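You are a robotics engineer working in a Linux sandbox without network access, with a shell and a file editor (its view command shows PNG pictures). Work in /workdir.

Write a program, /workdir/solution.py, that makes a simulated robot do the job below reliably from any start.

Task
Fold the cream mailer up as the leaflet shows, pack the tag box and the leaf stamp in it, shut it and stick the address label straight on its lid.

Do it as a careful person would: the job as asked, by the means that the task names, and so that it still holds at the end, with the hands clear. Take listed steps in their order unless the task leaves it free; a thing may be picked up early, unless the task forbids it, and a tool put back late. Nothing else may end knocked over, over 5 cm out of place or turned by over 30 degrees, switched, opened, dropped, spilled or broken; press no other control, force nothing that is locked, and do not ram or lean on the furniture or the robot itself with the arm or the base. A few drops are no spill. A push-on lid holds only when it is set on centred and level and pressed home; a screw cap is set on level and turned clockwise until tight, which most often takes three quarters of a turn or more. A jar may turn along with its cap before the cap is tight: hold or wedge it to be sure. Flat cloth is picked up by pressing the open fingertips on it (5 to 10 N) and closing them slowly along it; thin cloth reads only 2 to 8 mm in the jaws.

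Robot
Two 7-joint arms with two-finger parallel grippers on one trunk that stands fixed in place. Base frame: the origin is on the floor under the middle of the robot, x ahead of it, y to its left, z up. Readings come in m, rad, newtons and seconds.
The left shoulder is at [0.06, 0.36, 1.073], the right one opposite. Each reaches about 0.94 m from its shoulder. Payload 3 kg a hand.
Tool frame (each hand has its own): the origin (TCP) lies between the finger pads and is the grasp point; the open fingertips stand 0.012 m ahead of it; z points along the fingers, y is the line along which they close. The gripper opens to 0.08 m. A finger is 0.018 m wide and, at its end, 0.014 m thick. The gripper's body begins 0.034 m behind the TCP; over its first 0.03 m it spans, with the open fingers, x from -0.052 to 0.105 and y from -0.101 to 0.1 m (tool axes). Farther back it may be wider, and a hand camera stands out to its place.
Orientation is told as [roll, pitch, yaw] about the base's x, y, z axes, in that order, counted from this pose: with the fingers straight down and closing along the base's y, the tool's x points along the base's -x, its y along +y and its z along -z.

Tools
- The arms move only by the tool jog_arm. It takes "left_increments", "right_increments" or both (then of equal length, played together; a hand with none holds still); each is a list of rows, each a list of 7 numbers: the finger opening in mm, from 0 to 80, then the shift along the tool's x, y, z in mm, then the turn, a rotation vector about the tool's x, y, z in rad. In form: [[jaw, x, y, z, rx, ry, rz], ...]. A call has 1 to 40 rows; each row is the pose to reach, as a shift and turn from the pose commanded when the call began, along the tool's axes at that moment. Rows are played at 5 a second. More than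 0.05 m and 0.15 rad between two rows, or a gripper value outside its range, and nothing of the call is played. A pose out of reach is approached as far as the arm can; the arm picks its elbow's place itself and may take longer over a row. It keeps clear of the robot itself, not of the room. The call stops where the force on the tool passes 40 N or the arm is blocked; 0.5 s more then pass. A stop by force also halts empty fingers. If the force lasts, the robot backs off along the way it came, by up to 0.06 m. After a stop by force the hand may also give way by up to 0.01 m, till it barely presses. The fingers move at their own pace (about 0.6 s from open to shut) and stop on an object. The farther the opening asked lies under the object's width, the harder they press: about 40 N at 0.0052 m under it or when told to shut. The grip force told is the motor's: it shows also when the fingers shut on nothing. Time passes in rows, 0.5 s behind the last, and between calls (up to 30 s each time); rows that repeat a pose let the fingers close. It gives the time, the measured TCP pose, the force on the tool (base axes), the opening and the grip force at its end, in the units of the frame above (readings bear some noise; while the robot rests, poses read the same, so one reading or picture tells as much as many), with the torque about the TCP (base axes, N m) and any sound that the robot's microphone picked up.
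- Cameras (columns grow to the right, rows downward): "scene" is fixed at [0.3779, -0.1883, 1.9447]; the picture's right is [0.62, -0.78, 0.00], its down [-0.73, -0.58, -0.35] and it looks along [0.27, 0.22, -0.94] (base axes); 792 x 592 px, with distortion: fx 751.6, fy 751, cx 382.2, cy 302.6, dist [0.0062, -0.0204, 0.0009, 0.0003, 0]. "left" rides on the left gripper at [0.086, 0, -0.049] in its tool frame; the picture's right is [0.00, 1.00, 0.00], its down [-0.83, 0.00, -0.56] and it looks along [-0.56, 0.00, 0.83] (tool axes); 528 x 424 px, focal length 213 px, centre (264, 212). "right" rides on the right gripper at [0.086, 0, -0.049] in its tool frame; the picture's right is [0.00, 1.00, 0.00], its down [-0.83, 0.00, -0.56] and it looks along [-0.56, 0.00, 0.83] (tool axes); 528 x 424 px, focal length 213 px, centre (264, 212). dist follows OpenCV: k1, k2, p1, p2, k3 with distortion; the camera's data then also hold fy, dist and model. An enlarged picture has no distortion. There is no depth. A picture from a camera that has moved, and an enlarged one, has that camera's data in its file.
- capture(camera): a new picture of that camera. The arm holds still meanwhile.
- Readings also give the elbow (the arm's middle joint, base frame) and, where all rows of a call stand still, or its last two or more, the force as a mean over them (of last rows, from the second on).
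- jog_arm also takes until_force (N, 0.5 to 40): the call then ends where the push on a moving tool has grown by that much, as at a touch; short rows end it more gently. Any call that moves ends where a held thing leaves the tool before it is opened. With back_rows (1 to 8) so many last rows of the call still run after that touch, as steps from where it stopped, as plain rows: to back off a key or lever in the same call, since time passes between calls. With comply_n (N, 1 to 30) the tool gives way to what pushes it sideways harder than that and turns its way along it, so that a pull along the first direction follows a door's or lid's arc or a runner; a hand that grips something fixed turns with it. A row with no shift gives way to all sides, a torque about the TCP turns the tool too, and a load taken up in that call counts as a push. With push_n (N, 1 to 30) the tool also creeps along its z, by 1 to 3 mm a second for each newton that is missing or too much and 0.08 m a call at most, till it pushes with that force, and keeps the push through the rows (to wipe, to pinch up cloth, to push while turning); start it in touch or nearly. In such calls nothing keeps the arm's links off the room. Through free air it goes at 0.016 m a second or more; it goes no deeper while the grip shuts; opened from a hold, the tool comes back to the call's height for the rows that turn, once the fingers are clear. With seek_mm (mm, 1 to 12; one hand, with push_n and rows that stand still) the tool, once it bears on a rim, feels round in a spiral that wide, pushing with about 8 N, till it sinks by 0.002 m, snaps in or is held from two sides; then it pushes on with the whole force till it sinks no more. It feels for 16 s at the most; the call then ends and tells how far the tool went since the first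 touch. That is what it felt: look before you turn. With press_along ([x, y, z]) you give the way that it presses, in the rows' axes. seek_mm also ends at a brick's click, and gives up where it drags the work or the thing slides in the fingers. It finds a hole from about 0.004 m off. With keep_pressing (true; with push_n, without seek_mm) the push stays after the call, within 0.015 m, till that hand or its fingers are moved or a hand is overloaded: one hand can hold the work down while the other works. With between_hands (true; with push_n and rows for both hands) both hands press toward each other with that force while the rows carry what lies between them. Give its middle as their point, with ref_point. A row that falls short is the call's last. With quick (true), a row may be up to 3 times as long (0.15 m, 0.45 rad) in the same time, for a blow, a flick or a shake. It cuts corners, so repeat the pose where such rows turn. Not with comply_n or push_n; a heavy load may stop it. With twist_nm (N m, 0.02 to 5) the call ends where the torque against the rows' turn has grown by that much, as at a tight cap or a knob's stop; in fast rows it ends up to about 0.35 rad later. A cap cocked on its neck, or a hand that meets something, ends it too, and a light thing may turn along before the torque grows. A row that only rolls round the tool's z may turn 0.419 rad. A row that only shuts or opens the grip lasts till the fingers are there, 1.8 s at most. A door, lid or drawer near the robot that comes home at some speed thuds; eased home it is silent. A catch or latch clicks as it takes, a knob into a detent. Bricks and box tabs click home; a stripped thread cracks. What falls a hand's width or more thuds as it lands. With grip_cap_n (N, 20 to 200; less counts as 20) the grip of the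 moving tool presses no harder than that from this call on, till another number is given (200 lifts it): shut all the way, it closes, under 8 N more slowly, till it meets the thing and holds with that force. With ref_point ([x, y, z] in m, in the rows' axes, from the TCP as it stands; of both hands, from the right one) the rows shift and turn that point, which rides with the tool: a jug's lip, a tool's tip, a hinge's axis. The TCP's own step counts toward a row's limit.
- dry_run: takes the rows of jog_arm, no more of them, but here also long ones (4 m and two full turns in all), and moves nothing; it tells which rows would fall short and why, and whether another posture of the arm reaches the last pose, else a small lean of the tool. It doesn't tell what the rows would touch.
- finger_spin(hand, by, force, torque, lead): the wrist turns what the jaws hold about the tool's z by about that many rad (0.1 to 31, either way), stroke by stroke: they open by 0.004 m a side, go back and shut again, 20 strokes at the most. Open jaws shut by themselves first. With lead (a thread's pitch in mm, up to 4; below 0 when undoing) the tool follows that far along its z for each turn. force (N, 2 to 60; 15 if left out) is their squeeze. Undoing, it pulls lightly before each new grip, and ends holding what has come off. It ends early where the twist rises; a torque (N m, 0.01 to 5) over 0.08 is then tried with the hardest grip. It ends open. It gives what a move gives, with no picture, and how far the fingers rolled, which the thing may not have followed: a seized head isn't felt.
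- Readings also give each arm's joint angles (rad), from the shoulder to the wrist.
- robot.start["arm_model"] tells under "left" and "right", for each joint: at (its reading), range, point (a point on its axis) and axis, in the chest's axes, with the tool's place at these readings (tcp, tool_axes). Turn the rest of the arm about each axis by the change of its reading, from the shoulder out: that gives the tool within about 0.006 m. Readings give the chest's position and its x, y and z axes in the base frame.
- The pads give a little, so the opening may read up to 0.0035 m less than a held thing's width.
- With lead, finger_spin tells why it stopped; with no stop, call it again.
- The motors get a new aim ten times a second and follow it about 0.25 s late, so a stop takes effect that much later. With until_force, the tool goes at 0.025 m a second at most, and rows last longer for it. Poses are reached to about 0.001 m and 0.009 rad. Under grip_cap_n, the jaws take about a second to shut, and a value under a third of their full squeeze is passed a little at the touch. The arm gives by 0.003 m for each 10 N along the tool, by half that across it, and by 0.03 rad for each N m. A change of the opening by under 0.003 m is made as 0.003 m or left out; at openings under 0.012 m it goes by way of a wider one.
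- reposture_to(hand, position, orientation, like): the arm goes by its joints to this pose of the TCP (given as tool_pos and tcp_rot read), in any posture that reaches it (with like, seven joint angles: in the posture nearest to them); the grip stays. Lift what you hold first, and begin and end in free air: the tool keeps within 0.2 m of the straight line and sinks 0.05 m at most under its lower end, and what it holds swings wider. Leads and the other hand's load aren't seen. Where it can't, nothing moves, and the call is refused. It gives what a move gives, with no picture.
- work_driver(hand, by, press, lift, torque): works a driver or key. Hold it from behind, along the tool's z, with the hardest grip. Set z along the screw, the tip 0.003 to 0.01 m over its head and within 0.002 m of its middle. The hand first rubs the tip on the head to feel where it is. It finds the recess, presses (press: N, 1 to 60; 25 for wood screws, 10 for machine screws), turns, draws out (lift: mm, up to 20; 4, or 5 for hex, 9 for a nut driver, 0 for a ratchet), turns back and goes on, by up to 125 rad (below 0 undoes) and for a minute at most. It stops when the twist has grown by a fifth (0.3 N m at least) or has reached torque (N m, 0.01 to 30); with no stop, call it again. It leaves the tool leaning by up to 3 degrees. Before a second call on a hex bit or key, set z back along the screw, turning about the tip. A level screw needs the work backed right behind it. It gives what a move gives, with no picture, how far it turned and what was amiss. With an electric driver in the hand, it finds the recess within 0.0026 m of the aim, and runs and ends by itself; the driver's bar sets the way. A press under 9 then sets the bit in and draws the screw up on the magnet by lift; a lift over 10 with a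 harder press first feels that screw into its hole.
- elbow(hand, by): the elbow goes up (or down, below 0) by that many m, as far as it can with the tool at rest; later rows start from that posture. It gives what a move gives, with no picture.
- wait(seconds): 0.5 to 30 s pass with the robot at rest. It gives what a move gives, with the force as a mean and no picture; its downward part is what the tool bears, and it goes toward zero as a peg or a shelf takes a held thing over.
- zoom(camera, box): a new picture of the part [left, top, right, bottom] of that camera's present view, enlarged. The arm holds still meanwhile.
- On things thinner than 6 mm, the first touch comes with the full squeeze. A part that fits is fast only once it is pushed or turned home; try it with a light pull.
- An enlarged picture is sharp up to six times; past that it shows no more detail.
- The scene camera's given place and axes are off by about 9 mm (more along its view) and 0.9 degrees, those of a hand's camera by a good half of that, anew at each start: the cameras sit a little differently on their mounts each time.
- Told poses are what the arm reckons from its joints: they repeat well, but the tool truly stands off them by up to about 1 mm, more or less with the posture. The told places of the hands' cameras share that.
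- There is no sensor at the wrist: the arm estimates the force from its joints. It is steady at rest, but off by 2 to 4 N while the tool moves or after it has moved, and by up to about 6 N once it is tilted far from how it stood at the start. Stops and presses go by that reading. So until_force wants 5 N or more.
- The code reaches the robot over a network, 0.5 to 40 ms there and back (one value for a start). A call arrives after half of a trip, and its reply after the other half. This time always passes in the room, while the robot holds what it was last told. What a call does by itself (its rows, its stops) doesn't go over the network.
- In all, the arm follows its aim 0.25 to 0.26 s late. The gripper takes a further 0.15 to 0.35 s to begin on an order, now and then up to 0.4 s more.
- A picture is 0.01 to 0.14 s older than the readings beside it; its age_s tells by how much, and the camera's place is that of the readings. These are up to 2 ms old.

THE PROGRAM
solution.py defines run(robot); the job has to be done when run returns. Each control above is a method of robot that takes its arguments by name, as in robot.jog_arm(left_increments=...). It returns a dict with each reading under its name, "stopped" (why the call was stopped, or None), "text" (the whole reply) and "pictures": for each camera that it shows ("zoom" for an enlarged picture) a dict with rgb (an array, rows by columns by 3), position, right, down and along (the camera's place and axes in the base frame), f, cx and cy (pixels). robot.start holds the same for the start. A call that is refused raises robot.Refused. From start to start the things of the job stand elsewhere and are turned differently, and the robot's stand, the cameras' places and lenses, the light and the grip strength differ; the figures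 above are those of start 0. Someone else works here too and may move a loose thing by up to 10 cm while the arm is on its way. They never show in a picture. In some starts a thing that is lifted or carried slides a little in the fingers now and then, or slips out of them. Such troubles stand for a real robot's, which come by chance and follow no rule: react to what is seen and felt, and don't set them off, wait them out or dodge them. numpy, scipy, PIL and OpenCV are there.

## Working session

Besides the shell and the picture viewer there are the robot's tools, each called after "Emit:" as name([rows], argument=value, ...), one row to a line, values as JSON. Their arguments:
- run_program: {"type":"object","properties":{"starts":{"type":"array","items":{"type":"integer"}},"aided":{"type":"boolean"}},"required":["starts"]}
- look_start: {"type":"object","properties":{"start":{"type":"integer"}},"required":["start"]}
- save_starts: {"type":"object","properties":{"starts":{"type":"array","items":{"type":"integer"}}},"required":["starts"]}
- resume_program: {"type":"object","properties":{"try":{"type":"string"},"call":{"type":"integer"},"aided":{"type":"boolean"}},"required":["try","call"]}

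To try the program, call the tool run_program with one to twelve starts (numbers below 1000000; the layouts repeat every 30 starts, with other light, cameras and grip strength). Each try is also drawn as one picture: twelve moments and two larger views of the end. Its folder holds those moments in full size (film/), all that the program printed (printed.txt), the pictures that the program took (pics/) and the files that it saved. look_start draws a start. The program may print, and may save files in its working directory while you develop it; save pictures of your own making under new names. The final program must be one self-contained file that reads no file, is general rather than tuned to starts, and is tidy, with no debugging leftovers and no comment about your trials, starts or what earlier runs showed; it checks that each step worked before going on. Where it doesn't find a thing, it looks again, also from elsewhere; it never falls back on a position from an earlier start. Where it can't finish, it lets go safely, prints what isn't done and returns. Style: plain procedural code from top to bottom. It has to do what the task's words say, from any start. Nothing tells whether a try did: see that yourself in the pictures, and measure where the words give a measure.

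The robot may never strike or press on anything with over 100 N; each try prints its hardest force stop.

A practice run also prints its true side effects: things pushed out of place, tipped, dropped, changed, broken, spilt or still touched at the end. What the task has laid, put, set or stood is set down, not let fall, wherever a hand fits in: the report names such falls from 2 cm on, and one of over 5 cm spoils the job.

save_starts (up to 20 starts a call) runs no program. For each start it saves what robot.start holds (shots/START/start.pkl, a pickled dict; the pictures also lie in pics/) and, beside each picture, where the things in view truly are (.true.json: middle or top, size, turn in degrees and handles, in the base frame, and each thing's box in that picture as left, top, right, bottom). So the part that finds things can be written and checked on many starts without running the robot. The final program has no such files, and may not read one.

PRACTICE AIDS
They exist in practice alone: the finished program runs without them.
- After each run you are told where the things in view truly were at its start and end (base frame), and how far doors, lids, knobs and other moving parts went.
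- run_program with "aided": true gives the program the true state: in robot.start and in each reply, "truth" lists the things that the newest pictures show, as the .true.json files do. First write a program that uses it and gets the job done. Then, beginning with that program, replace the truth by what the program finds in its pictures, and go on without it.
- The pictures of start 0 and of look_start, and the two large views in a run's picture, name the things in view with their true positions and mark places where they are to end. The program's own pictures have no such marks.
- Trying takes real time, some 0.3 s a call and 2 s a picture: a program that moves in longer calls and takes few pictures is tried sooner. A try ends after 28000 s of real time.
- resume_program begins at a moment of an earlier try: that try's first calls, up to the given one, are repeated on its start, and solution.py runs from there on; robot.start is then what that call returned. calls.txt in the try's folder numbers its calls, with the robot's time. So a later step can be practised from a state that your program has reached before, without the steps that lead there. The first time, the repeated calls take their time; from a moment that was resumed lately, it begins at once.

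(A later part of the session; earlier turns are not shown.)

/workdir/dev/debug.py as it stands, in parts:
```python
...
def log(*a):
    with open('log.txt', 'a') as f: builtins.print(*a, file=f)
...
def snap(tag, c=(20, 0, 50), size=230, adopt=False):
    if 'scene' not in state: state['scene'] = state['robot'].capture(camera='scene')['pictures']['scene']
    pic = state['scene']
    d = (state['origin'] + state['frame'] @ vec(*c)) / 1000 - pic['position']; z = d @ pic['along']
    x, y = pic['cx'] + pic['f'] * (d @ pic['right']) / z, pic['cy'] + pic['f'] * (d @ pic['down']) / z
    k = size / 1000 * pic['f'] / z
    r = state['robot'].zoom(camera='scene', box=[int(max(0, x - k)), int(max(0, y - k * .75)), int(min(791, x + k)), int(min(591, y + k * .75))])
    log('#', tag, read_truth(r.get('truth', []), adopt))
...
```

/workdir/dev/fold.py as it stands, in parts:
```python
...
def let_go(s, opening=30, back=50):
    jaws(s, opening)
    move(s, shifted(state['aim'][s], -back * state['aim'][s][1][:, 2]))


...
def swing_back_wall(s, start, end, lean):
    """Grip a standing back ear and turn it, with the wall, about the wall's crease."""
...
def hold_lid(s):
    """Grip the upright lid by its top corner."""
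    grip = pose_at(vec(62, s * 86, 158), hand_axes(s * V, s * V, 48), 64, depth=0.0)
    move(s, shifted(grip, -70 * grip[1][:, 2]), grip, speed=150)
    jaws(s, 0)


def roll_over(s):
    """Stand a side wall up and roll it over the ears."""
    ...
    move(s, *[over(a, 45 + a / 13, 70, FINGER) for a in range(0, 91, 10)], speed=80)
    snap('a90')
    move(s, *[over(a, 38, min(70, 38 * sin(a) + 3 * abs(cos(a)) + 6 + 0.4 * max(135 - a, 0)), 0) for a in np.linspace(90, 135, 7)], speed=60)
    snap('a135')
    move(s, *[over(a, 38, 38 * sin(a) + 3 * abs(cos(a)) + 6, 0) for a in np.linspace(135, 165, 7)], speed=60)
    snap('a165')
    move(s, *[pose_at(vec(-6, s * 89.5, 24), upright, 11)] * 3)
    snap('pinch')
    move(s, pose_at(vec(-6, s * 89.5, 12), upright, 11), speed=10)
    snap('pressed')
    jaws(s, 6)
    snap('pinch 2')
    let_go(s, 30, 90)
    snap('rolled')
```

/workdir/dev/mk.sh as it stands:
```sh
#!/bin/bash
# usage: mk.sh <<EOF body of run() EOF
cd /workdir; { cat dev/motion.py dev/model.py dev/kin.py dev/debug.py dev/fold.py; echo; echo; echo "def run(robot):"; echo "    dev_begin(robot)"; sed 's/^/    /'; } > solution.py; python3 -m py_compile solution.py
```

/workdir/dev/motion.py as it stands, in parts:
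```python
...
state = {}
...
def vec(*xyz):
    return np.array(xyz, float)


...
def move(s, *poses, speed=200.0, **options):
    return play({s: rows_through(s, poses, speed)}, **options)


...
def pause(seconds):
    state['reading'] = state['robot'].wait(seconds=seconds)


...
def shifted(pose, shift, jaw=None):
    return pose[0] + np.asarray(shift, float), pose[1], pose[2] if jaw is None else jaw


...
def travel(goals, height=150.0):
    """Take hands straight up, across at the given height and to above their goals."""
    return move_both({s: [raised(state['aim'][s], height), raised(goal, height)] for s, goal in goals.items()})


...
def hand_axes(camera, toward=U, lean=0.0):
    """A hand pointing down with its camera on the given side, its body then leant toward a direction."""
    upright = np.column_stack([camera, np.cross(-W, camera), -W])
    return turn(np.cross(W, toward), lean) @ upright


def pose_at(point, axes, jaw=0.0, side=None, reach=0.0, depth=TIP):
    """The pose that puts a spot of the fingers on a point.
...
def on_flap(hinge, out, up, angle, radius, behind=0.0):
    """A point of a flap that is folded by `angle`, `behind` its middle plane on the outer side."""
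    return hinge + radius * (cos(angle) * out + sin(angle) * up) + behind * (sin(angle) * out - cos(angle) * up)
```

```bash
cd /workdir; cut -c1-190 $(ls -d runs/* | tail -1)/log.txt
```

```text
# begin d[0. 0.] dyaw -0.0 z1 tilt 0 F=86 Lbe=90 Lfe=-9 Rbe=90 Rfe=-9 Ri=41
  t186 L[-59  58 110] j30.1 R[ -92 -129  110] F[2 2 4]
  t186 L[-59  57  50] j30.1
  t188 L[-59  57  50] j2.8
  t189 R[ -92 -129   46]
  t193 R[-26 -68  45]
# ear flat d[0. 0.] dyaw -0.3 z1 tilt 0 F=90 Lfe=-9 Li=39 Rbe=90 Rfe=151 Ri=41
  t207 R[ -38 -116  110] e[-0.1 -1.5 -0.3]
# ear set d[0. 0.] dyaw -0.0 z1 tilt 0 F=90 Lbe=90 Lfe=-9 Li=39 Rbe=90 Rfe=90 Ri=41
  t208 L[-59  57  50] j25.7
  t209 L[-59  72 108] j25.7
  t211 R[-59 -58 110] j30.1 L[-92 129 110]
  t212 R[-58 -57  50] j30.1
  t213 R[-59 -57  50] j2.8
  t214 L[-92 129  45]
  t219 L[-26  67  45]
# ear flat d[0. 0.] dyaw 0.3 z1 tilt 0 F=90 Lbe=90 Lfe=152 Li=39 Rfe=90 Ri=41
  t232 L[-38 115 110]
# ear set d[ 1. -1.] dyaw -0.0 z1 tilt 0 F=90 Lbe=90 Lfe=91 Li=39 Rbe=90 Rfe=90 Ri=41
  t236 L[125  90 131] j34.1
  t237 L[92 90 43] j34.1
  t238 L[92 90 43] j2.5
  t242 L[42 90 51] j2.5
# stage1 d[0. 0.] dyaw -0.0 z1 tilt 0 B=57 F=90 Lbe=90 Lfe=91 Li=38 Rbe=90 Rfe=90
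  t246 L[42 90 51] j33.5
# rel d[1. 0.] dyaw -0.0 z1 tilt 0 B=20 F=90 Lbe=90 Lfe=91 Li=38 Rfe=90
  t249 L[69 90 54] j33.5
  t250 L[69 90 54] j2.5
  t254 L[20 90 38] j2.5
# stage2 d[1. 0.] dyaw -0.3 z1 tilt 0 B=79 F=90 Lbe=90 Lfe=91 Li=38 Rbe=90 Rfe=90
  t255 R[-59 -57  50] j25.7
  t256 R[-59 -73 108] F[1 4 0] j25.7
  t258 R[  30 -209  191] F[4 3 1] j63.9
  t260 R[ 63 -87 159] j63.9
  t262 R[ 63 -87 159] j2.8
# lid held d[-3.1  2.9] dyaw -2.9 z2 tilt 1 B=79 F=86 Lbe=93 Lfe=91 Li=38 Rwg=-3 lid=11
  t263 R[ 63 -87 157] e[ 1.2 -1.5  6.7] F[ 1  0 14] j2.8
# down d[-3.1  3.9] dyaw -2.9 z0 tilt 0 B=79 F=86 Lbe=93 Lfe=91 Li=38 Rwg=-3 lid=11
  t264 L[21 89 37] j33.5 (rF[ 2  0 13])
  t265 L[ 8 90 96] j33.5 (rF[ 2  1 12])
# handed d[-3.1  2.9] dyaw -2.9 z0 tilt 0 B=78 Lbe=91 Lfe=91 Li=38 Rbe=90 Rwg=-2 lid=12
  t268 L[ -6 179  46] j69.8 (rF[ 2  1 13])
  t270 L[ -7 180  47] j2.5 (rF[ 2  0 12])
# inner gripped d[-4.1  2.8] dyaw -1.9 z1 tilt 1 B=78 Lbe=91 Lfe=91 Li=53 Lo=5 Lt=7 Rbe=90 Rwg=-2 lid=13
  t274 L[ -8  76 110] e[-1.9  2.8 -1.4] F[-3  9 -3] j2.8 (rF[ 3 -2 11])
# chain up d[-6.1  1.8] dyaw -0.9 z4 tilt 3 F=86 Lbe=94 Lfe=102 Li=21 Lo=91 Rbe=90 lid=13
  t280 L[ -6  74 112] j59.5 (rF[ 3  0 12])
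  t282 L[ -7 214 100] j69.8 (rF[ 4  0 14])
# behind d[-6.   0.8] dyaw -0.9 z1 tilt 0 B=78 Lbe=91 Lfe=91 Li=39 Lo=50 Lt=2 Rbe=90 lid=13
  t285 L[-6 87 76] F[0 0 4] j69.8 (rF[ 4 -1 13])
# a90 d[-7.   0.7] dyaw 0.1 z0 tilt 0 B=78 F=85 Lbe=91 Lfe=92 Li=83 Lo=90 Lt=13 lid=13
  t287 L[-6 78 48] j35.0 (rF[ 5 -1 13])
# a135 d[-7.   0.7] dyaw 0.1 z0 tilt 0 B=78 F=85 Lbe=90 Lfe=91 Li=125 Lo=90 Lt=11 lid=13
  t290 L[-5 85 43] e[ 0.5 -1.7  6.8] F[-2 -2 17] j22.3 (rF[ 3 -1 13])
# a165 d[-7.   0.7] dyaw 0.1 z0 tilt 0 B=79 F=85 Lbe=90 Lfe=91 Li=123 Lo=90 Lt=32 lid=11
  t292 L[-6 89 40] e[ 0.5 -0.8  4.3] F[-1 -1 10] j14.3 (rF[ 2 -2 15])
# pinch d[-7.   0.7] dyaw 0.1 z0 tilt 0 B=80 F=85 Lbe=90 Lfe=90 Li=124 Lo=90 Lt=46 lid=10
  t293 L[-5 89 32] e[ 1.4 -0.4  7.5] F[-1  3 19] j13.3 (rF[ 1 -1 15])
# pressed d[-7.   0.7] dyaw 0.1 z0 tilt 0 B=81 F=85 Lbe=90 Lfe=90 Li=123 Lo=90 Lt=50 lid=8
  t295 L[-5 91 31] e[1.2 1.3 6.8] F[-1  4 18] j9.6 (rF[ 0 -2 15])
# pinch 2 d[-7.   0.7] dyaw 0.1 z0 tilt 0 B=82 F=85 Lbe=90 Lfe=90 Li=122 Lo=90 Lt=56 lid=8
  t297 L[-5 91 32] e[1.3 1.4 7.6] j30.1 (rF[ 0 -1 15])
  t298 L[ -6  90 114] j30.1 (rF[ 2  1 13])
# rolled d[-7.1  1.7] dyaw 0.1 z1 tilt 0 F=85 Lbe=88 Lfe=90 Li=72 Lo=52 Lt=28 Rbe=90 lid=12
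```

```bash
cd /workdir; cat dev/mont.py; ls runs/043_start2/pics | tail -22 | tr '\n' ' '; tail -69 runs/043_start2/calls.txt | cut -c1-30 | tr '\n' ';' | sed 's/jog_arm/j/g; s/ s / /g'
```

```text
import sys,glob
from PIL import Image, ImageDraw
# usage: mont.py rundir cols width [numbers...]  -> v/a.png
run=sorted(glob.glob(f'/workdir/runs/{int(sys.argv[1]):03d}_*'))[0]; cols=int(sys.argv[2]); w=int(sys.argv[3])
fs=[f for f in sorted(glob.glob(run+'/pics/*.png')) if not f.split('/')[-1].startswith('000')]
a=sys.argv[4:]
if a and ':' in a[0]: fs=eval('fs['+a[0]+']')
elif a: fs=[f for f in fs if str(int(f.split('/')[-1].split('_')[0])) in a]
h=int(w*0.76); rows=(len(fs)+cols-1)//cols
W=Image.new('RGB',(w*cols,h*rows))
for i,f in enumerate(fs):
    im=Image.open(f).convert('RGB'); im.thumbnail((w,h),Image.LANCZOS) if im.width>w or im.height>h else None
    ImageDraw.Draw(im).text((3,3),f.split('/')[-1][:-4],fill=(255,0,0)); W.paste(im,((i%cols)*w,(i//cols)*h))
W.save('/workdir/v/a.png'); print(len(fs),W.size)
167_zoom.json 167_zoom.png 171_zoom.json 171_zoom.png 173_zoom.json 173_zoom.png 177_zoom.json 177_zoom.png 180_zoom.json 180_zoom.png 182_zoom.json 182_zoom.png 184_zoom.json 184_zoom.png 186_zoom.json 186_zoom.png 188_zoom.json 188_zoom.png 190_zoom.json 190_zoom.png 193_zoom.json 193_zoom.png 93 182.3 capture;94 182.3 zoom;95 185.5 j;96 186.4 j;97 187.7 j;98 188.7 j;99 193.0 j;100 193.0 zoom;101 203.5 wait;102 206.7 j;103 206.7 zoom;104 208.0 j;105 209.0 j;106 210.6 j;107 211.5 j;108 213.0 j;109 214.3 j;110 218.6 j;111 218.7 zoom;112 229.2 wait;113 232.3 j;114 232.3 zoom;115 235.5 j;116 237.2 j;117 238.5 j;118 241.7 j;119 241.7 zoom;120 245.2 wait;121 246.5 j;122 246.5 zoom;123 249.1 j;124 250.4 j;125 253.5 j;126 253.6 zoom;127 254.9 j;128 255.8 j;129 257.9 j;130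 260.4 j;131 261.9 j;132 262.0 zoom;133 263.1 j;134 263.1 zoom;135 264.4 j;136 265.4 j;137 265.4 zoom;138 267.9 j;139 269.9 j;140 269.9 zoom;141 273.6 j;142 273.6 zoom;143 278.2 wait;144 279.7 j;145 281.8 j;146 281.8 zoom;147 285.2 j;148 285.2 zoom;149 287.1 j;150 287.2 zoom;151 289.9 j;152 289.9 zoom;153 291.6 j;154 291.6 zoom;155 293.4 j;156 293.4 zoom;157 295.1 j;158 295.1 zoom;159 296.8 j;160 298.1 j;161 298.1 zoom;
```

```bash
cd /workdir; python3 dev/mont.py runs/043_start2 3 480 -6: 2>&1 | tail -3
```

```text
    run=sorted(glob.glob(f'/workdir/runs/{int(sys.argv[1]):03d}_*'))[0]; cols=int(sys.argv[2]); w=int(sys.argv[3])
                                          ~~~^^^^^^^^^^^^^
ValueError: invalid literal for int() with base 10: 'runs/043_start2'
```

```bash
cd /workdir; python3 - <<'E'
p='dev/fold.py'; t=open(p).read()
t=t.replace("vec(62, s * 86, 158)","vec(61, s * 86, 158)")
t=t.replace("""    move(s, pose_at(vec(-6, s * 89.5, 12), upright, 11), speed=10)
    snap('pressed')
""","""    move(s, pose_at(vec(-6, s * 89.5, 12), upright, 11), speed=10)
    snap('pressed')
    move(s, pose_at(vec(-6, s * 89.5, 5), upright, 11), speed=5)
    snap('pressed')
""")
open(p,'w').write(t)
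E
dev/mk.sh <<'E'
swing_back_wall(1, 20, 89, 50)
snap('stage2')
let_go(-1, 26, 60)
travel({-1: pose_at(vec(30,-200,0), hand_axes(-V,-V,48),64)}, 190)
hold_lid(-1); snap('lid held')
move(-1, shifted(state['aim'][-1], -11*W), speed=15); snap('down')
let_go(1, 34, 60); snap('handed')
roll_over(1)
E
```

```text
(no output)
```

Emit:
resume_program(try="043_start2", call=122, aided=true)

```text
start 2: the program ran to its end; ended at 300 s after 44 calls; force stops 1, the hardest at 40 N; side effects: order box lid is still touched; order box right dust is still touched; picture: runs/044_start2/film.png
truly, at the start (base frame, m): cream mailer middle [0.508, 0.133, 0.741], turned -90.0 degrees; tag box middle [0.445, -0.241, 0.757], turned 5.0 degrees; cream mailer inside top [0.512, 0.133, 0.743], turned -90.0 degrees; leaf stamp middle [0.454, -0.341, 0.758], turned -81.0 degrees; address label middle [0.58, -0.279, 0.824], turned -85.0 degrees; label feeder middle [0.63, -0.275, 0.786], turned -85.0 degrees; brown project board middle [0.544, -0.283, 0.744], turned -85.0 degrees; cream mailer right outer wall middle [0.508, 0.01, 0.741], turned to -0.0 degrees (shut 90.0, open 0.0); cream mailer back wall middle [0.597, 0.132, 0.741], turned to -0.0 degrees (shut 90.0, open 0.0); cream mailer front wall middle [0.42, 0.133, 0.741], turned to 0.0 degrees (shut 90.0, open 0.0); cream mailer right wall top middle [0.508, -0.023, 0.741], turned to 0.0 degrees (shut 90.0, open 0.0); cream mailer right back ear middle [0.595, 0.016, 0.741], turned to 0.0 degrees (shut 90.0, open 0.0); cream mailer right front ear middle [0.421, 0.017, 0.741], turned to -0.0 degrees (shut 90.0, open 0.0); cream mailer right inner wall middle [0.508, -0.055, 0.741], turned to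 0.0 degrees (shut 90.0, open 0.0); cream mailer left outer wall middle [0.509, 0.256, 0.741], turned to -0.0 degrees (shut 90.0, open 0.0); cream mailer lid middle [0.684, 0.132, 0.741], turned to -0.0 degrees (shut 90.0, open 0.0)
truly, at the end (base frame, m): cream mailer middle [0.516, 0.136, 0.742], turned -93.0 degrees; cream mailer inside top [0.52, 0.136, 0.744], turned -93.0 degrees; address label middle [0.58, -0.279, 0.824], turned -85.0 degrees; cream mailer right lid wing middle [0.576, 0.028, 0.859], turned to -0.8 degrees (shut 90.0, open 0.0); cream mailer left inner wall middle [0.521, 0.238, 0.806], turned to 72.4 degrees (shut 90.0, open 0.0); cream mailer left lid wing middle [0.586, 0.235, 0.86], turned to 0.0 degrees (shut 90.0, open 0.0); cream mailer left wall top middle [0.522, 0.265, 0.794], turned to 36.2 degrees (shut 90.0, open 0.0); cream mailer left front ear middle [0.485, 0.228, 0.773], turned to 89.3 degrees (shut 90.0, open 0.0); cream mailer left back ear middle [0.556, 0.225, 0.774], turned to 88.4 degrees (shut 90.0, open 0.0); cream mailer left outer wall middle [0.521, 0.247, 0.767], turned to 51.8 degrees (shut 90.0, open 0.0); cream mailer lid middle [0.581, 0.132, 0.858], turned to 7.1 degrees (shut 90.0, open 0.0); cream mailer tuck flap middle [0.581, 0.131, 0.942], turned to -0.0 degrees (shut 90.0, open 0.0); cream mailer right back ear middle [0.548, 0.044, 0.773], turned to 89.6 degrees (shut 90.0, open 0.0); cream mailer front wall middle [0.455, 0.139, 0.772], turned to 86.3 degrees (shut 90.0, open 0.0); cream mailer back wall middle [0.578, 0.133, 0.772], turned to 83.2 degrees (shut 90.0, open 0.0); cream mailer right front ear middle [0.477, 0.048, 0.771], turned to 89.7 degrees (shut 90.0, open 0.0)
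truly, parts that move: cream mailer right outer wall turns from 90 (shut) to 0 (open) degrees: -0 at the start, -0 to 1.2 on the way, 1.2 at the end; cream mailer back wall turns from 90 (shut) to 0 (open) degrees: -0 at the start, -0 to 90.5 on the way, 83.2 at the end; cream mailer front wall turns from 90 (shut) to 0 (open) degrees: 0 at the start, 0 to 90.1 on the way, 86.3 at the end; cream mailer right wall top turns from 90 (shut) to 0 (open) degrees: 0 at the start, 0 to 1.1 on the way, 1.1 at the end; cream mailer right back ear turns from 90 (shut) to 0 (open) degrees: 0 at the start, 0 to 89.8 on the way, 89.6 at the end; cream mailer right front ear turns from 90 (shut) to 0 (open) degrees: -0 at the start, -9.4 to 151 on the way, 89.7 at the end; cream mailer right inner wall turns from 90 (shut) to 0 (open) degrees: 0 at the start, 0 to 40.8 on the way, 40.7 at the end; cream mailer left outer wall turns from 90 (shut) to 0 (open) degrees: -0 at the start, -0 to 90.5 on the way, 51.8 at the end
```

```bash
cd /workdir; cut -c1-190 $(ls -d runs/* | tail -1)/log.txt
```

```text
# begin d[0. 0.] dyaw -0.0 z1 tilt 0 B=20 F=90 Lbe=90 Lfe=91 Li=38 Rbe=90 Rfe=90 Ri=41
  t249 L[76 90 52] j33.5
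  t250 L[76 90 52] j2.5
  t254 L[18 90 36] e[-0.8 -0.2  1.2] F[ 0 -2  4] j2.5 GAP9
# stage2 d[0. 0.] dyaw -0.3 z1 tilt 0 B=90 F=90 Lbe=90 Lfe=91 Li=38 Rbe=90 Rfe=90
  t255 R[-60 -57  50] j25.7 GAP9
  t256 R[-60 -73 107] j25.7
  t258 R[  29 -208  191] F[4 2 0] j63.9
  t260 R[ 61 -87 157] j63.9
  t262 R[ 61 -87 158] j2.8
# lid held d[2.  0.1] dyaw 0.2 z0 tilt 0 B=90 F=86 Lbe=90 Lfe=91 Li=38 Rbe=90 Rfe=90
  t264 R[ 62 -87 158] e[ 0.9 -0.7 10.5] F[-3  0 25] j2.8
# down d[2.  0.1] dyaw 0.2 z1 tilt 0 B=90 F=86 Lbe=90 Lfe=91 Li=38 Rbe=90 Rfe=90
  t265 L[19 90 35] j33.5 (rF[ 2  2 23])
  t266 L[-1 91 92] j33.5 (rF[ 1  2 22])
# handed d[2.  0.1] dyaw 0.2 z1 tilt 0 B=85 F=86 Lbe=90 Lfe=91 Li=38 Rbe=90 Rfe=90 lid=6
  t269 L[ -6 179  47] j69.8 (rF[ 3  2 22])
  t270 L[ -6 178  47] j2.5 (rF[ 3  2 22])
# inner gripped d[1. 0.] dyaw 0.2 z1 tilt 0 B=84 Lbe=90 Lfe=91 Li=53 Lo=4 Lt=7 Rbe=90 Rfe=90 lid=7
  t274 L[ -6  75 111] F[ 0  7 -4] j2.5 (rF[ 3 -2 22])
# chain up d[1. 0.] dyaw 1.2 z2 tilt 1 B=84 F=86 Lbe=91 Lfe=91 Li=21 Lo=90 Rbe=90 Rfe=90 lid=8
  t280 L[ -6  74 112] j59.5 (rF[ 4  1 22])
  t282 L[ -7 214 101] j69.4 (rF[ 4  2 21])
# behind d[0. 0.] dyaw 1.2 z1 tilt 0 B=84 Lbe=91 Lfe=91 Li=39 Lo=49 Lt=3 Rbe=90 Rfe=90 lid=8
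  t286 L[-6 87 75] j69.4 (rF[ 4  2 21])
# a90 d[0. 0.] dyaw 1.2 z1 tilt 0 B=84 F=86 Lbe=91 Lfe=91 Li=85 Lo=90 Lt=13 Rbe=90 Rfe=90 lid=7
  t288 L[-6 78 48] j34.7 (rF[ 4  2 21])
# a135 d[1. 0.] dyaw 0.2 z1 tilt 0 B=84 F=86 Lbe=91 Lfe=91 Li=126 Lo=89 Lt=11 Rbe=90 Rfe=90 lid=7
  t290 L[-5 87 39] e[0.6 0.5 2.6] j19.2 stopped in row 7 (left hand): the held thing left the tool; the commanded pose is now the measured one
  t291 R[ 64 -86 157] e[ 3.  -0.1 10.4] F[3 2 2] j2.8 stopped in row 1 (left hand): the held thing left the tool; the commanded pose is now the measured one
# a165 d[0.9 2. ] dyaw 0.2 z1 tilt 0 B=84 F=86 Lbe=90 Lfe=90 Li=127 Lo=90 Lt=36 Rbe=90 Rfe=90 lid=6
  t293 L[-6 90 36] F[ 1 -2  3] j13.6
# pinch d[-0.1  2. ] dyaw -0.8 z0 tilt 0 B=84 F=86 Lbe=90 Lfe=90 Li=127 Lo=90 Lt=44 Rbe=90 Rfe=90 lid=6
  t294 L[-5 90 31] e[0.6 0.6 7.2] F[-2  2 23] j11.8
# pressed d[-0.  1.] dyaw -0.8 z0 tilt 0 B=84 F=86 Lbe=90 Lfe=90 Li=122 Lo=90 Lt=54 Rbe=90 Rfe=90 lid=6
  t296 L[-5 90 30] e[ 0.8  0.6 12.7] F[-6  4 38] j12.4
# pressed d[-0.  1.] dyaw -0.8 z0 tilt 0 B=84 F=86 Lbe=90 Lfe=90 Li=106 Lo=90 Lt=70 Rbe=90 Rfe=90 lid=6
  t297 L[-5 91 30] e[ 1.2  1.4 12.9] j9.3 stopped in row 1 (left hand): force 40 N
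# pinch 2 d[1. 1.] dyaw 0.2 z1 tilt 0 B=84 F=86 Lbe=90 Lfe=90 Li=111 Lo=90 Lt=70 Rbe=90 Rfe=90 lid=6
  t299 L[-5 91 30] j30.4
  t300 L[ -6  90 119] j30.1
# rolled d[-0.1  3. ] dyaw -0.8 z1 tilt 1 B=83 F=86 Lbe=88 Lfe=89 Li=72 Lo=52 Lt=36 Rbe=90 Rfe=90 lid=7
```

```bash
cd /workdir; tail -44 runs/044_start2/calls.txt | cut -c1-30 | tr '\n' ';' | sed 's/jog_arm/j/g; s/ s / /g'
dev/mk.sh <<'E'
s=1; upright=hand_axes(-U); top=vec(0,90,60)
def sn(t):
    r = state['robot'].capture(camera='left'); a={x['name'][13:]:x for x in r['truth']}
    log('#',t,{k:a[k]['now'] for k in ('left outer wall','left wall top','left inner wall','back wall','front wall','left back ear') if k in a}, state['reading']['left_grasp_force'])
def over(angle, radius, jaw, reach):
    _, v, w = on_flap(top, W, -V, angle, radius, 3)
    return pose_at(vec(-6, s * v, w), upright, jaw, side=-s * V, reach=jaw / 2 + reach)
state['aim'][1]=(*state['aim'][1][:2],35.0)
at=lambda w,j: pose_at(vec(-6,90,w),upright,j)
move(s, pose_at(vec(-6,83,33),upright,28), at(27,20), at(25,16), speed=20); sn('16')
move(s, at(25,0), at(25,0), at(25,0), grip_cap_n=20); sn('pinch20')
move(s, at(17,0), speed=10); sn('17')
move(s, at(12,0), speed=10); sn('12')
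move(s, at(12,16),at(12,16)); sn('open16')
move(s, at(8,16), speed=10); sn('8')
move(s, at(8,0),at(8,0)); sn('pinch')
move(s, at(8,16),at(8,16)); sn('open16')
move(s, at(5,16), speed=10); sn('5')
move(s, at(30,16), speed=20); sn('up')
move(s, at(30,40),at(30,40)); sn('open')
E
```

```text
123 246.6 capture;124 246.6 zoom;125 249.1 j;126 250.5 j;127 253.6 j;128 253.6 zoom;129 254.9 j;130 255.9 j;131 258.0 j;132 260.5 j;133 262.2 j;134 262.2 zoom;135 263.6 j;136 263.6 zoom;137 264.9 j;138 265.9 j;139 265.9 zoom;140 268.6 j;141 270.5 j;142 270.6 zoom;143 274.3 j;144 274.3 zoom;145 278.9 wait;146 280.2 j;147 282.3 j;148 282.3 zoom;149 285.6 j;150 285.7 zoom;151 287.6 j;152 287.6 zoom;153 290.4 j;154 291.4 j;155 291.4 zoom;156 292.6 j;157 292.6 zoom;158 294.3 j;159 294.4 zoom;160 296.3 j;161 296.3 zoom;162 297.4 j;163 297.4 zoom;164 298.8 j;165 299.9 j;166 299.9 zoom;
```

Emit:
resume_program(try="044_start2", call=152, aided=true)

```text
start 2: the program ran to its end; ended at 305 s after 24 calls; force stops 0; side effects: order box lid is still touched; order box right dust is still touched; order box left inner is still touched; picture: runs/045_start2/film.png
truly, at the start (base frame, m): cream mailer middle [0.508, 0.133, 0.741], turned -90.0 degrees; tag box middle [0.445, -0.241, 0.757], turned 5.0 degrees; cream mailer inside top [0.512, 0.133, 0.743], turned -90.0 degrees; leaf stamp middle [0.454, -0.341, 0.758], turned -81.0 degrees; address label middle [0.58, -0.279, 0.824], turned -85.0 degrees; label feeder middle [0.63, -0.275, 0.786], turned -85.0 degrees; brown project board middle [0.544, -0.283, 0.744], turned -85.0 degrees; cream mailer right outer wall middle [0.508, 0.01, 0.741], turned to -0.0 degrees (shut 90.0, open 0.0); cream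 mailer back wall middle [0.597, 0.132, 0.741], turned to -0.0 degrees (shut 90.0, open 0.0); cream mailer front wall middle [0.42, 0.133, 0.741], turned to 0.0 degrees (shut 90.0, open 0.0); cream mailer right wall top middle [0.508, -0.023, 0.741], turned to 0.0 degrees (shut 90.0, open 0.0); cream mailer right back ear middle [0.595, 0.016, 0.741], turned to 0.0 degrees (shut 90.0, open 0.0); cream mailer right front ear middle [0.421, 0.017, 0.741], turned to -0.0 degrees (shut 90.0, open 0.0); cream mailer right inner wall middle [0.508, -0.055, 0.741], turned to 0.0 degrees (shut 90.0, open 0.0); cream mailer left outer wall middle [0.509, 0.256, 0.741], turned to -0.0 degrees (shut 90.0, open 0.0); cream mailer lid middle [0.684, 0.132, 0.741], turned to -0.0 degrees (shut 90.0, open 0.0)
truly, at the end (base frame, m): cream mailer middle [0.517, 0.135, 0.742], turned -93.0 degrees; cream mailer inside top [0.521, 0.135, 0.743], turned -93.0 degrees; leaf stamp middle [0.454, -0.341, 0.758], turned -81.0 degrees; address label middle [0.58, -0.279, 0.824], turned -85.0 degrees; cream mailer left inner wall middle [0.522, 0.211, 0.78], turned to 99.5 degrees (shut 90.0, open 0.0); cream mailer left outer wall middle [0.523, 0.229, 0.771], turned to 87.8 degrees (shut 90.0, open 0.0); cream mailer left wall top middle [0.523, 0.228, 0.803], turned to 52.1 degrees (shut 90.0, open 0.0); cream mailer left front ear middle [0.488, 0.227, 0.772], turned to 89.4 degrees (shut 90.0, open 0.0); cream mailer right lid wing middle [0.576, 0.028, 0.859], turned to -1.3 degrees (shut 90.0, open 0.0); cream mailer lid middle [0.582, 0.131, 0.858], turned to 6.7 degrees (shut 90.0, open 0.0); cream mailer tuck flap middle [0.581, 0.131, 0.941], turned to -0.0 degrees (shut 90.0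, open 0.0); cream mailer front wall middle [0.456, 0.139, 0.771], turned to 86.1 degrees (shut 90.0, open 0.0); cream mailer left lid wing middle [0.588, 0.235, 0.859], turned to 0.0 degrees (shut 90.0, open 0.0); cream mailer back wall middle [0.579, 0.132, 0.771], turned to 83.8 degrees (shut 90.0, open 0.0); cream mailer right back ear middle [0.548, 0.043, 0.772], turned to 89.6 degrees (shut 90.0, open 0.0); cream mailer right front ear middle [0.477, 0.047, 0.771], turned to 89.7 degrees (shut 90.0, open 0.0)
truly, parts that move: cream mailer right outer wall turns from 90 (shut) to 0 (open) degrees: -0 at the start, -0 to 1.2 on the way, 0.6 at the end; cream mailer back wall turns from 90 (shut) to 0 (open) degrees: -0 at the start, -0 to 90.5 on the way, 83.8 at the end; cream mailer front wall turns from 90 (shut) to 0 (open) degrees: 0 at the start, 0 to 90 on the way, 86.1 at the end; cream mailer right wall top turns from 90 (shut) to 0 (open) degrees: 0 at the start, 0 to 1.1 on the way, 1.1 at the end; cream mailer right back ear turns from 90 (shut) to 0 (open) degrees: 0 at the start, 0 to 89.7 on the way, 89.6 at the end; cream mailer right front ear turns from 90 (shut) to 0 (open) degrees: -0 at the start, -0 to 89.8 on the way, 89.7 at the end; cream mailer right inner wall turns from 90 (shut) to 0 (open) degrees: 0 at the start, 0 to 0 on the way, 0 at the end; cream mailer left outer wall turns from 90 (shut) to 0 (open) degrees: -0 at the start, -0 to 90.5 on the way, 87.8 at the end
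```

```bash
cd /workdir; cut -c1-190 $(ls -d runs/* | tail -1)/log.txt | sed 's/left //g'
```

```text
# begin d[0. 0.] dyaw 0.0 z1 tilt 0 B=84 F=86 Lbe=91 Lfe=91 Li=126 Lo=89 Lt=11 Rbe=90 Rfe=90 lid=7
  t290 L[-6 88 38] e[-0.1 -2.5  1.1] j16.4 stopped in row 6 (hand): the held thing the tool; the commanded pose is now the measured one
# 16 {'outer wall': 90.4, 'wall top': 40.6, 'inner wall': 126.5, 'back wall': 84.3, 'front wall': 86.3, 'back ear': 89.9} 2.2
  t292 L[-5 90 37] j12.1 (rF[3 4 2])
# pinch20 {'outer wall': 90.5, 'wall top': 46.7, 'inner wall': 126.3, 'back wall': 84.4, 'front wall': 86.4, 'back ear': 90.0} 17.1
  t293 L[-5 91 36] e[0.6 1.5 7. ] F[-7  4 21] j9.0
# 17 {'outer wall': 90.5, 'wall top': 57.7, 'inner wall': 121.6, 'back wall': 84.5, 'front wall': 86.5, 'back ear': 90.0} 19.3
  t294 L[-5 91 33] e[1.2 1.1 8.6] F[-6  5 26] j9.0
# 12 {'outer wall': 90.4, 'wall top': 60.0, 'inner wall': 119.6, 'back wall': 84.5, 'front wall': 86.5, 'back ear': 90.0} 19.4
  t296 L[-5 91 33] e[1.1 0.8 8.6] j16.1
# open16 {'outer wall': 90.2, 'wall top': 53.4, 'inner wall': 120.3, 'back wall': 84.5, 'front wall': 86.5, 'back ear': 89.8} 0.6
  t297 L[-4 90 29] e[ 1.6 -0.3  9.4] F[-6  1 30] j15.8
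# 8 {'outer wall': 90.1, 'wall top': 70.6, 'inner wall': 103.0, 'back wall': 84.5, 'front wall': 86.5, 'back ear': 90.0} 0.1
  t298 L[-4 90 29] e[ 1.7 -0.2  9.4] F[-4  0 27] j13.0
# pinch {'outer wall': 90.0, 'wall top': 70.2, 'inner wall': 104.4, 'back wall': 84.5, 'front wall': 86.4, 'back ear': 90.6} 17.6
  t301 L[-4 90 31] e[ 1.7  0.1 10.6] j16.1
# open16 {'outer wall': 89.7, 'wall top': 61.2, 'inner wall': 111.5, 'back wall': 84.7, 'front wall': 86.1, 'back ear': 89.5} 0.6
  t302 L[-4 90 29] e[ 1.7 -0.3 12.4] F[-4  1 33] j16.1 (rF[4 3 1])
# 5 {'outer wall': 89.3, 'wall top': 72.7, 'inner wall': 100.3, 'back wall': 84.6, 'front wall': 86.1, 'back ear': 89.4} 0.1
  t304 L[-5 91 42] j16.1
# up {'outer wall': 89.5, 'wall top': 56.9, 'inner wall': 112.2, 'back wall': 84.0, 'front wall': 86.1, 'back ear': 89.5} 0.5
  t305 L[-5 90 42] j40.3
# open {'outer wall': 87.8, 'wall top': 52.1, 'inner wall': 99.5, 'back wall': 83.8, 'front wall': 86.1, 'back ear': 89.1} 0.2
```

```bash
cd /workdir
dev/mk.sh <<'E'
s=1; upright=hand_axes(-U); top=vec(0,90,60)
def sn(t):
    r = state['robot'].capture(camera='left'); a={x['name'][13:]:x for x in r['truth']}
    log('#',t,[a[k]['now'] for k in ('left outer wall','left wall top','left inner wall','back wall','front wall','left back ear') if k in a], state['reading']['left_grasp_force'])
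state['aim'][1]=(*state['aim'][1][:2],35.0)
at=lambda w,j: pose_at(vec(-6,90,w),upright,j)
move(s, pose_at(vec(-6,83,33),upright,28), at(27,20), at(25,16), speed=20); sn('16')
move(s, at(22,0), at(22,0), at(22,0), grip_cap_n=50); sn('pinch50')
move(s, at(17,0), speed=10); sn('17')
move(s, at(13,0), speed=10); sn('13')
move(s, at(13,0), at(13,0), at(13,0), grip_cap_n=20); sn('cap20')
move(s, at(9,0), speed=5); sn('9')
move(s, at(6,0), speed=5); sn('6')
pause(4); sn('wait')
move(s, at(30,16), speed=20); sn('up')
move(s, at(30,40),at(30,40)); sn('open')
r=state['robot'].capture(camera='left')
for x in r['truth']:
    if 'left' in x['name'] and 'wall' in x['name']: log(x)
E
```

```text
(no output)
```

Emit:
resume_program(try="044_start2", call=152, aided=true)

```text
start 2: the program ran to its end; ended at 306 s after 23 calls; force stops 0; side effects: order box lid is still touched; order box right dust is still touched; order box left inner is still touched; picture: runs/046_start2/film.png
truly, at the start (base frame, m): cream mailer middle [0.508, 0.133, 0.741], turned -90.0 degrees; tag box middle [0.445, -0.241, 0.757], turned 5.0 degrees; cream mailer inside top [0.512, 0.133, 0.743], turned -90.0 degrees; leaf stamp middle [0.454, -0.341, 0.758], turned -81.0 degrees; address label middle [0.58, -0.279, 0.824], turned -85.0 degrees; label feeder middle [0.63, -0.275, 0.786], turned -85.0 degrees; brown project board middle [0.544, -0.283, 0.744], turned -85.0 degrees; cream mailer right outer wall middle [0.508, 0.01, 0.741], turned to -0.0 degrees (shut 90.0, open 0.0); cream mailer back wall middle [0.597, 0.132, 0.741], turned to -0.0 degrees (shut 90.0, open 0.0); cream mailer front wall middle [0.42, 0.133, 0.741], turned to 0.0 degrees (shut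 90.0, open 0.0); cream mailer right wall top middle [0.508, -0.023, 0.741], turned to 0.0 degrees (shut 90.0, open 0.0); cream mailer right back ear middle [0.595, 0.016, 0.741], turned to 0.0 degrees (shut 90.0, open 0.0); cream mailer right front ear middle [0.421, 0.017, 0.741], turned to -0.0 degrees (shut 90.0, open 0.0); cream mailer right inner wall middle [0.508, -0.055, 0.741], turned to 0.0 degrees (shut 90.0, open 0.0); cream mailer left outer wall middle [0.509, 0.256, 0.741], turned to -0.0 degrees (shut 90.0, open 0.0); cream mailer lid middle [0.684, 0.132, 0.741], turned to -0.0 degrees (shut 90.0, open 0.0)
truly, at the end (base frame, m): cream mailer middle [0.517, 0.135, 0.742], turned -93.0 degrees; cream mailer inside top [0.521, 0.135, 0.743], turned -93.0 degrees; leaf stamp middle [0.454, -0.341, 0.758], turned -81.0 degrees; address label middle [0.58, -0.279, 0.824], turned -85.0 degrees; cream mailer left outer wall middle [0.522, 0.229, 0.772], turned to 87.9 degrees (shut 90.0, open 0.0); cream mailer left inner wall middle [0.521, 0.211, 0.78], turned to 102.2 degrees (shut 90.0, open 0.0); cream mailer left wall top middle [0.522, 0.228, 0.803], turned to 50.2 degrees (shut 90.0, open 0.0); cream mailer left front ear middle [0.488, 0.227, 0.772], turned to 89.4 degrees (shut 90.0, open 0.0); cream mailer right lid wing middle [0.576, 0.028, 0.859], turned to -1.2 degrees (shut 90.0, open 0.0); cream mailer left back ear middle [0.558, 0.223, 0.773], turned to 89.2 degrees (shut 90.0, open 0.0); cream mailer lid middle [0.582, 0.131, 0.858], turned to 6.5 degrees (shut 90.0, open 0.0); cream mailer tuck flap middle [0.581, 0.131, 0.941], turned to -0.0 degrees (shut 90.0, open 0.0); cream mailer front wall middle [0.456, 0.139, 0.771],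 turned to 86.4 degrees (shut 90.0, open 0.0); cream mailer left lid wing middle [0.588, 0.235, 0.859], turned to 0.0 degrees (shut 90.0, open 0.0); cream mailer back wall middle [0.579, 0.132, 0.771], turned to 84.0 degrees (shut 90.0, open 0.0); cream mailer right back ear middle [0.548, 0.043, 0.772], turned to 89.6 degrees (shut 90.0, open 0.0)
truly, parts that move: cream mailer right outer wall turns from 90 (shut) to 0 (open) degrees: -0 at the start, -0 to -0 on the way, -0 at the end; cream mailer back wall turns from 90 (shut) to 0 (open) degrees: -0 at the start, -0 to 84.7 on the way, 84 at the end; cream mailer front wall turns from 90 (shut) to 0 (open) degrees: 0 at the start, 0 to 86.5 on the way, 86.4 at the end; cream mailer right wall top turns from 90 (shut) to 0 (open) degrees: 0 at the start, 0 to 0 on the way, 0 at the end; cream mailer right back ear turns from 90 (shut) to 0 (open) degrees: 0 at the start, 0 to 89.7 on the way, 89.6 at the end; cream mailer right front ear turns from 90 (shut) to 0 (open) degrees: -0 at the start, -0 to 89.8 on the way, 89.7 at the end; cream mailer right inner wall turns from 90 (shut) to 0 (open) degrees: 0 at the start, 0 to 0 on the way, 0 at the end; cream mailer left outer wall turns from 90 (shut) to 0 (open) degrees: -0 at the start, -0 to 90.5 on the way, 87.9 at the end
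```

```bash
cd /workdir; cut -c1-420 $(ls -d runs/* | tail -1)/log.txt
```

```text
# begin d[0. 0.] dyaw 0.0 z1 tilt 0 B=84 F=86 Lbe=91 Lfe=91 Li=126 Lo=89 Lt=11 Rbe=90 Rfe=90 lid=7
  t290 L[-6 88 38] e[-0.1 -2.5  1.1] j16.4 stopped in row 6 (left hand): the held thing left the tool; the commanded pose is now the measured one
# 16 [90.4, 40.6, 126.5, 84.3, 86.3, 89.9] 2.2
  t292 L[-6 91 34] F[0 0 4] j9.0
# pinch50 [90.5, 55.3, 123.5, 84.5, 86.4, 90.0] 24.0
  t293 L[-6 91 34] e[0.4 1.1 5.2] F[-5  3 16] j8.7
# 17 [90.5, 57.8, 121.6, 84.5, 86.5, 89.9] 39.4
  t294 L[-5 91 34] e[0.5 1.  9.1] F[-7  5 27] j8.7
# 13 [90.5, 58.5, 120.9, 84.5, 86.5, 89.9] 38.8
  t295 L[-6 91 34] e[0.4 1.  8.5] F[-6  3 25] j9.0
# cap20 [90.4, 59.9, 119.6, 84.5, 86.5, 90.0] 20.4
  t297 L[-5 91 31] e[ 1.2  0.9 10. ] F[-7  3 29] j9.0
# 9 [90.4, 60.6, 119.0, 84.6, 86.5, 90.0] 21.5
  t298 L[-5 91 30] e[ 1.2  0.9 12.3] F[-7  5 38] j9.0
# 6 [90.3, 62.9, 116.8, 84.6, 86.5, 89.9] 20.6
# wait [90.3, 66.2, 113.6, 84.7, 86.5, 89.8] 21.0
  t304 L[-5 91 41] j16.1
# up [89.6, 54.9, 113.9, 84.1, 86.4, 89.5] 0.9
  t306 L[-5 91 42] j40.3
# open [87.9, 50.2, 102.2, 84.0, 86.4, 89.2] 0.3
{'name': 'cream mailer left outer wall', 'centre': [0.522, 0.229, 0.772], 'moves': 'turns', 'axis': [1.0, -0.06, 0.0], 'pivot': [0.522, 0.228, 0.742], 'now': 87.9, 'shut_open': [90.0, 0.0]}
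{'name': 'cream mailer left inner wall', 'centre': [0.521, 0.211, 0.78], 'handles': [[0.521, 0.201, 0.762]], 'moves': 'turns', 'axis': [1.0, -0.06, 0.0], 'pivot': [0.522, 0.225, 0.805], 'now': 102.2, 'shut_open': [90.0, 0.0]}
{'name': 'cream mailer left wall top', 'centre': [0.522, 0.228, 0.803], 'moves': 'turns', 'axis': [1.0, -0.06, 0.0], 'pivot': [0.522, 0.23, 0.801], 'now': 50.2, 'shut_open': [90.0, 0.0]}
```

```bash
cd /workdir; dev/mk.sh <<'E'
s=1; upright=hand_axes(-U); top=vec(0,90,60)
def sn(t):
    r = state['robot'].capture(camera='left'); a={x['name'][13:]:x for x in r['truth']}
    log('#',t,[a[k]['now'] for k in ('left outer wall','left wall top','left inner wall','back wall','front wall','left back ear') if k in a], state['reading']['left_grasp_force'])
state['aim'][1]=(*state['aim'][1][:2],35.0)
at=lambda w,j: pose_at(vec(-6,91,w),upright,j)
move(s, pose_at(vec(-6,83,33),upright,28), at(27,20), at(25,16), speed=20); sn('16')
move(s, at(19,16), speed=10); sn('19')
move(s, at(19,8), at(19,8), at(19,8)); sn('pinch8')
move(s, at(14,8), speed=10); sn('14')
move(s, at(10,8), speed=10); sn('10')
move(s, at(6,8), speed=5); sn('6')
pause(2); sn('wait')
move(s, at(6,11), at(6,11)); sn('11')
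move(s, at(5,11), speed=5); sn('5')
pause(2); sn('wait')
move(s, at(30,16), speed=20); sn('up')
move(s, at(30,40),at(30,40)); sn('open')
E
```

```text
(no output)
```

Emit:
resume_program(try="044_start2", call=152, aided=true)

```text
start 2: the program ran to its end; ended at 307 s after 26 calls; force stops 0; side effects: order box lid is still touched; order box right dust is still touched; picture: runs/047_start2/film.png
truly, at the start (base frame, m): cream mailer middle [0.508, 0.133, 0.741], turned -90.0 degrees; tag box middle [0.445, -0.241, 0.757], turned 5.0 degrees; cream mailer inside top [0.512, 0.133, 0.743], turned -90.0 degrees; leaf stamp middle [0.454, -0.341, 0.758], turned -81.0 degrees; address label middle [0.58, -0.279, 0.824], turned -85.0 degrees; label feeder middle [0.63, -0.275, 0.786], turned -85.0 degrees; brown project board middle [0.544, -0.283, 0.744], turned -85.0 degrees; cream mailer right outer wall middle [0.508, 0.01, 0.741], turned to -0.0 degrees (shut 90.0, open 0.0); cream mailer back wall middle [0.597, 0.132, 0.741], turned to -0.0 degrees (shut 90.0, open 0.0); cream mailer front wall middle [0.42, 0.133, 0.741], turned to 0.0 degrees (shut 90.0, open 0.0); cream mailer right wall top middle [0.508, -0.023, 0.741], turned to 0.0 degrees (shut 90.0, open 0.0); cream mailer right back ear middle [0.595, 0.016, 0.741], turned to 0.0 degrees (shut 90.0, open 0.0); cream mailer right front ear middle [0.421, 0.017, 0.741], turned to -0.0 degrees (shut 90.0, open 0.0); cream mailer right inner wall middle [0.508, -0.055, 0.741], turned to 0.0 degrees (shut 90.0, open 0.0); cream mailer left outer wall middle [0.509, 0.256, 0.741], turned to -0.0 degrees (shut 90.0, open 0.0); cream mailer lid middle [0.684, 0.132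, 0.741], turned to -0.0 degrees (shut 90.0, open 0.0)
truly, at the end (base frame, m): cream mailer middle [0.517, 0.133, 0.742], turned -92.0 degrees; cream mailer inside top [0.521, 0.133, 0.743], turned -92.0 degrees; leaf stamp middle [0.454, -0.341, 0.758], turned -81.0 degrees; address label middle [0.58, -0.279, 0.824], turned -85.0 degrees; cream mailer left outer wall middle [0.522, 0.227, 0.772], turned to 89.5 degrees (shut 90.0, open 0.0); cream mailer left inner wall middle [0.521, 0.22, 0.772], turned to 90.6 degrees (shut 90.0, open 0.0); cream mailer left wall top middle [0.522, 0.223, 0.801], turned to 88.7 degrees (shut 90.0, open 0.0); cream mailer left front ear middle [0.488, 0.225, 0.771], turned to 89.5 degrees (shut 90.0, open 0.0); cream mailer right lid wing middle [0.576, 0.027, 0.859], turned to -0.3 degrees (shut 90.0, open 0.0); cream mailer lid middle [0.58, 0.131, 0.858], turned to 4.3 degrees (shut 90.0, open 0.0); cream mailer tuck flap middle [0.58, 0.131, 0.941], turned to -0.0 degrees (shut 90.0, open 0.0); cream mailer left lid wing middle [0.584, 0.234, 0.859], turned to 0.0 degrees (shut 90.0, open 0.0); cream mailer front wall middle [0.458, 0.136, 0.772], turned to 88.0 degrees (shut 90.0, open 0.0); cream mailer back wall middle [0.578, 0.131, 0.771], turned to 86.5 degrees (shut 90.0, open 0.0); cream mailer right back ear middle [0.549, 0.042, 0.771], turned to 89.6 degrees (shut 90.0, open 0.0); cream mailer right front ear middle [0.48, 0.045, 0.771], turned to 89.7 degrees (shut 90.0, open 0.0)
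truly, parts that move: cream mailer right outer wall turns from 90 (shut) to 0 (open) degrees: -0 at the start, -0 to -0 on the way, -0 at the end; cream mailer back wall turns from 90 (shut) to 0 (open) degrees: -0 at the start, -0 to 86.5 on the way, 86.5 at the end; cream mailer front wall turns from 90 (shut) to 0 (open) degrees: 0 at the start, 0 to 88 on the way, 88 at the end; cream mailer right wall top turns from 90 (shut) to 0 (open) degrees: 0 at the start, 0 to 0 on the way, 0 at the end; cream mailer right back ear turns from 90 (shut) to 0 (open) degrees: 0 at the start, 0 to 89.7 on the way, 89.6 at the end; cream mailer right front ear turns from 90 (shut) to 0 (open) degrees: -0 at the start, -0 to 89.8 on the way, 89.7 at the end; cream mailer right inner wall turns from 90 (shut) to 0 (open) degrees: 0 at the start, 0 to 0 on the way, 0 at the end; cream mailer left outer wall turns from 90 (shut) to 0 (open) degrees: -0 at the start, -0 to 90.5 on the way, 89.5 at the end
```

```bash
cd /workdir; cut -c1-220 $(ls -d runs/* | tail -1)/log.txt
```

```text
# begin d[0. 0.] dyaw 0.0 z1 tilt 0 B=84 F=86 Lbe=91 Lfe=91 Li=126 Lo=89 Lt=11 Rbe=90 Rfe=90 lid=7
  t290 L[-6 88 38] e[ 0.3 -2.6  1.1] F[ 1 -5  5] j16.4 (rF[ 4  2 21])
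# 16 [90.5, 42.3, 127.1, 84.4, 86.4, 89.9] 2.5
  t291 L[-5 89 32] e[ 0.6 -1.9  1.4] F[ 2 -4  4] j16.4 (rF[ 4  3 21])
# 19 [90.5, 46.3, 125.5, 84.4, 86.4, 89.9] 1.4
  t293 L[-6 90 31] j9.9 (rF[ 4  3 21])
# pinch8 [90.5, 55.1, 122.8, 84.5, 86.5, 90.0] 10.7
  t294 L[-5 91 31] e[ 0.5 -0.4  4.8] F[-1  0 12] j9.3 (rF[ 4  3 21])
# 14 [90.4, 58.7, 120.5, 84.5, 86.5, 90.0] 8.3
  t295 L[-6 90 31] e[ 0.2 -0.5  8.6] F[-3  2 23] j9.0 (rF[ 4  3 21])
# 10 [90.4, 60.6, 119.0, 84.5, 86.5, 90.0] 7.5
  t296 L[-5 91 28] e[ 0.9 -0.4 10.5] F[-6  2 31] j9.3 (rF[ 5  3 20]) heard: click, click
# 6 [89.6, 80.5, 99.8, 84.5, 86.5, 89.5] 9.4
# wait [89.6, 80.7, 99.7, 86.0, 86.6, 89.5] 9.5
  t300 L[-5 91 29] e[ 1.1 -0.1 10.7] j11.5 (rF[ 2  2 23])
# 11 [89.6, 80.4, 99.7, 86.2, 87.8, 89.5] 0.2
  t301 L[-5 90 27] e[ 1.3 -1.3 10.4] F[-4  1 32] j11.5 (rF[ 2  2 22])
# 5 [90.4, 89.9, 90.6, 86.4, 88.0, 90.0] 0.2
# wait [90.4, 89.9, 90.5, 86.4, 88.0, 90.0] 0.3
  t306 L[-6 92 41] j16.4 (rF[ 3  2 22])
# up [89.5, 88.7, 90.6, 86.5, 88.0, 89.5] 0.0
  t307 L[-6 91 42] j40.6 (rF[ 3  1 22])
# open [89.5, 88.7, 90.6, 86.5, 88.0, 89.5] 0.0
```

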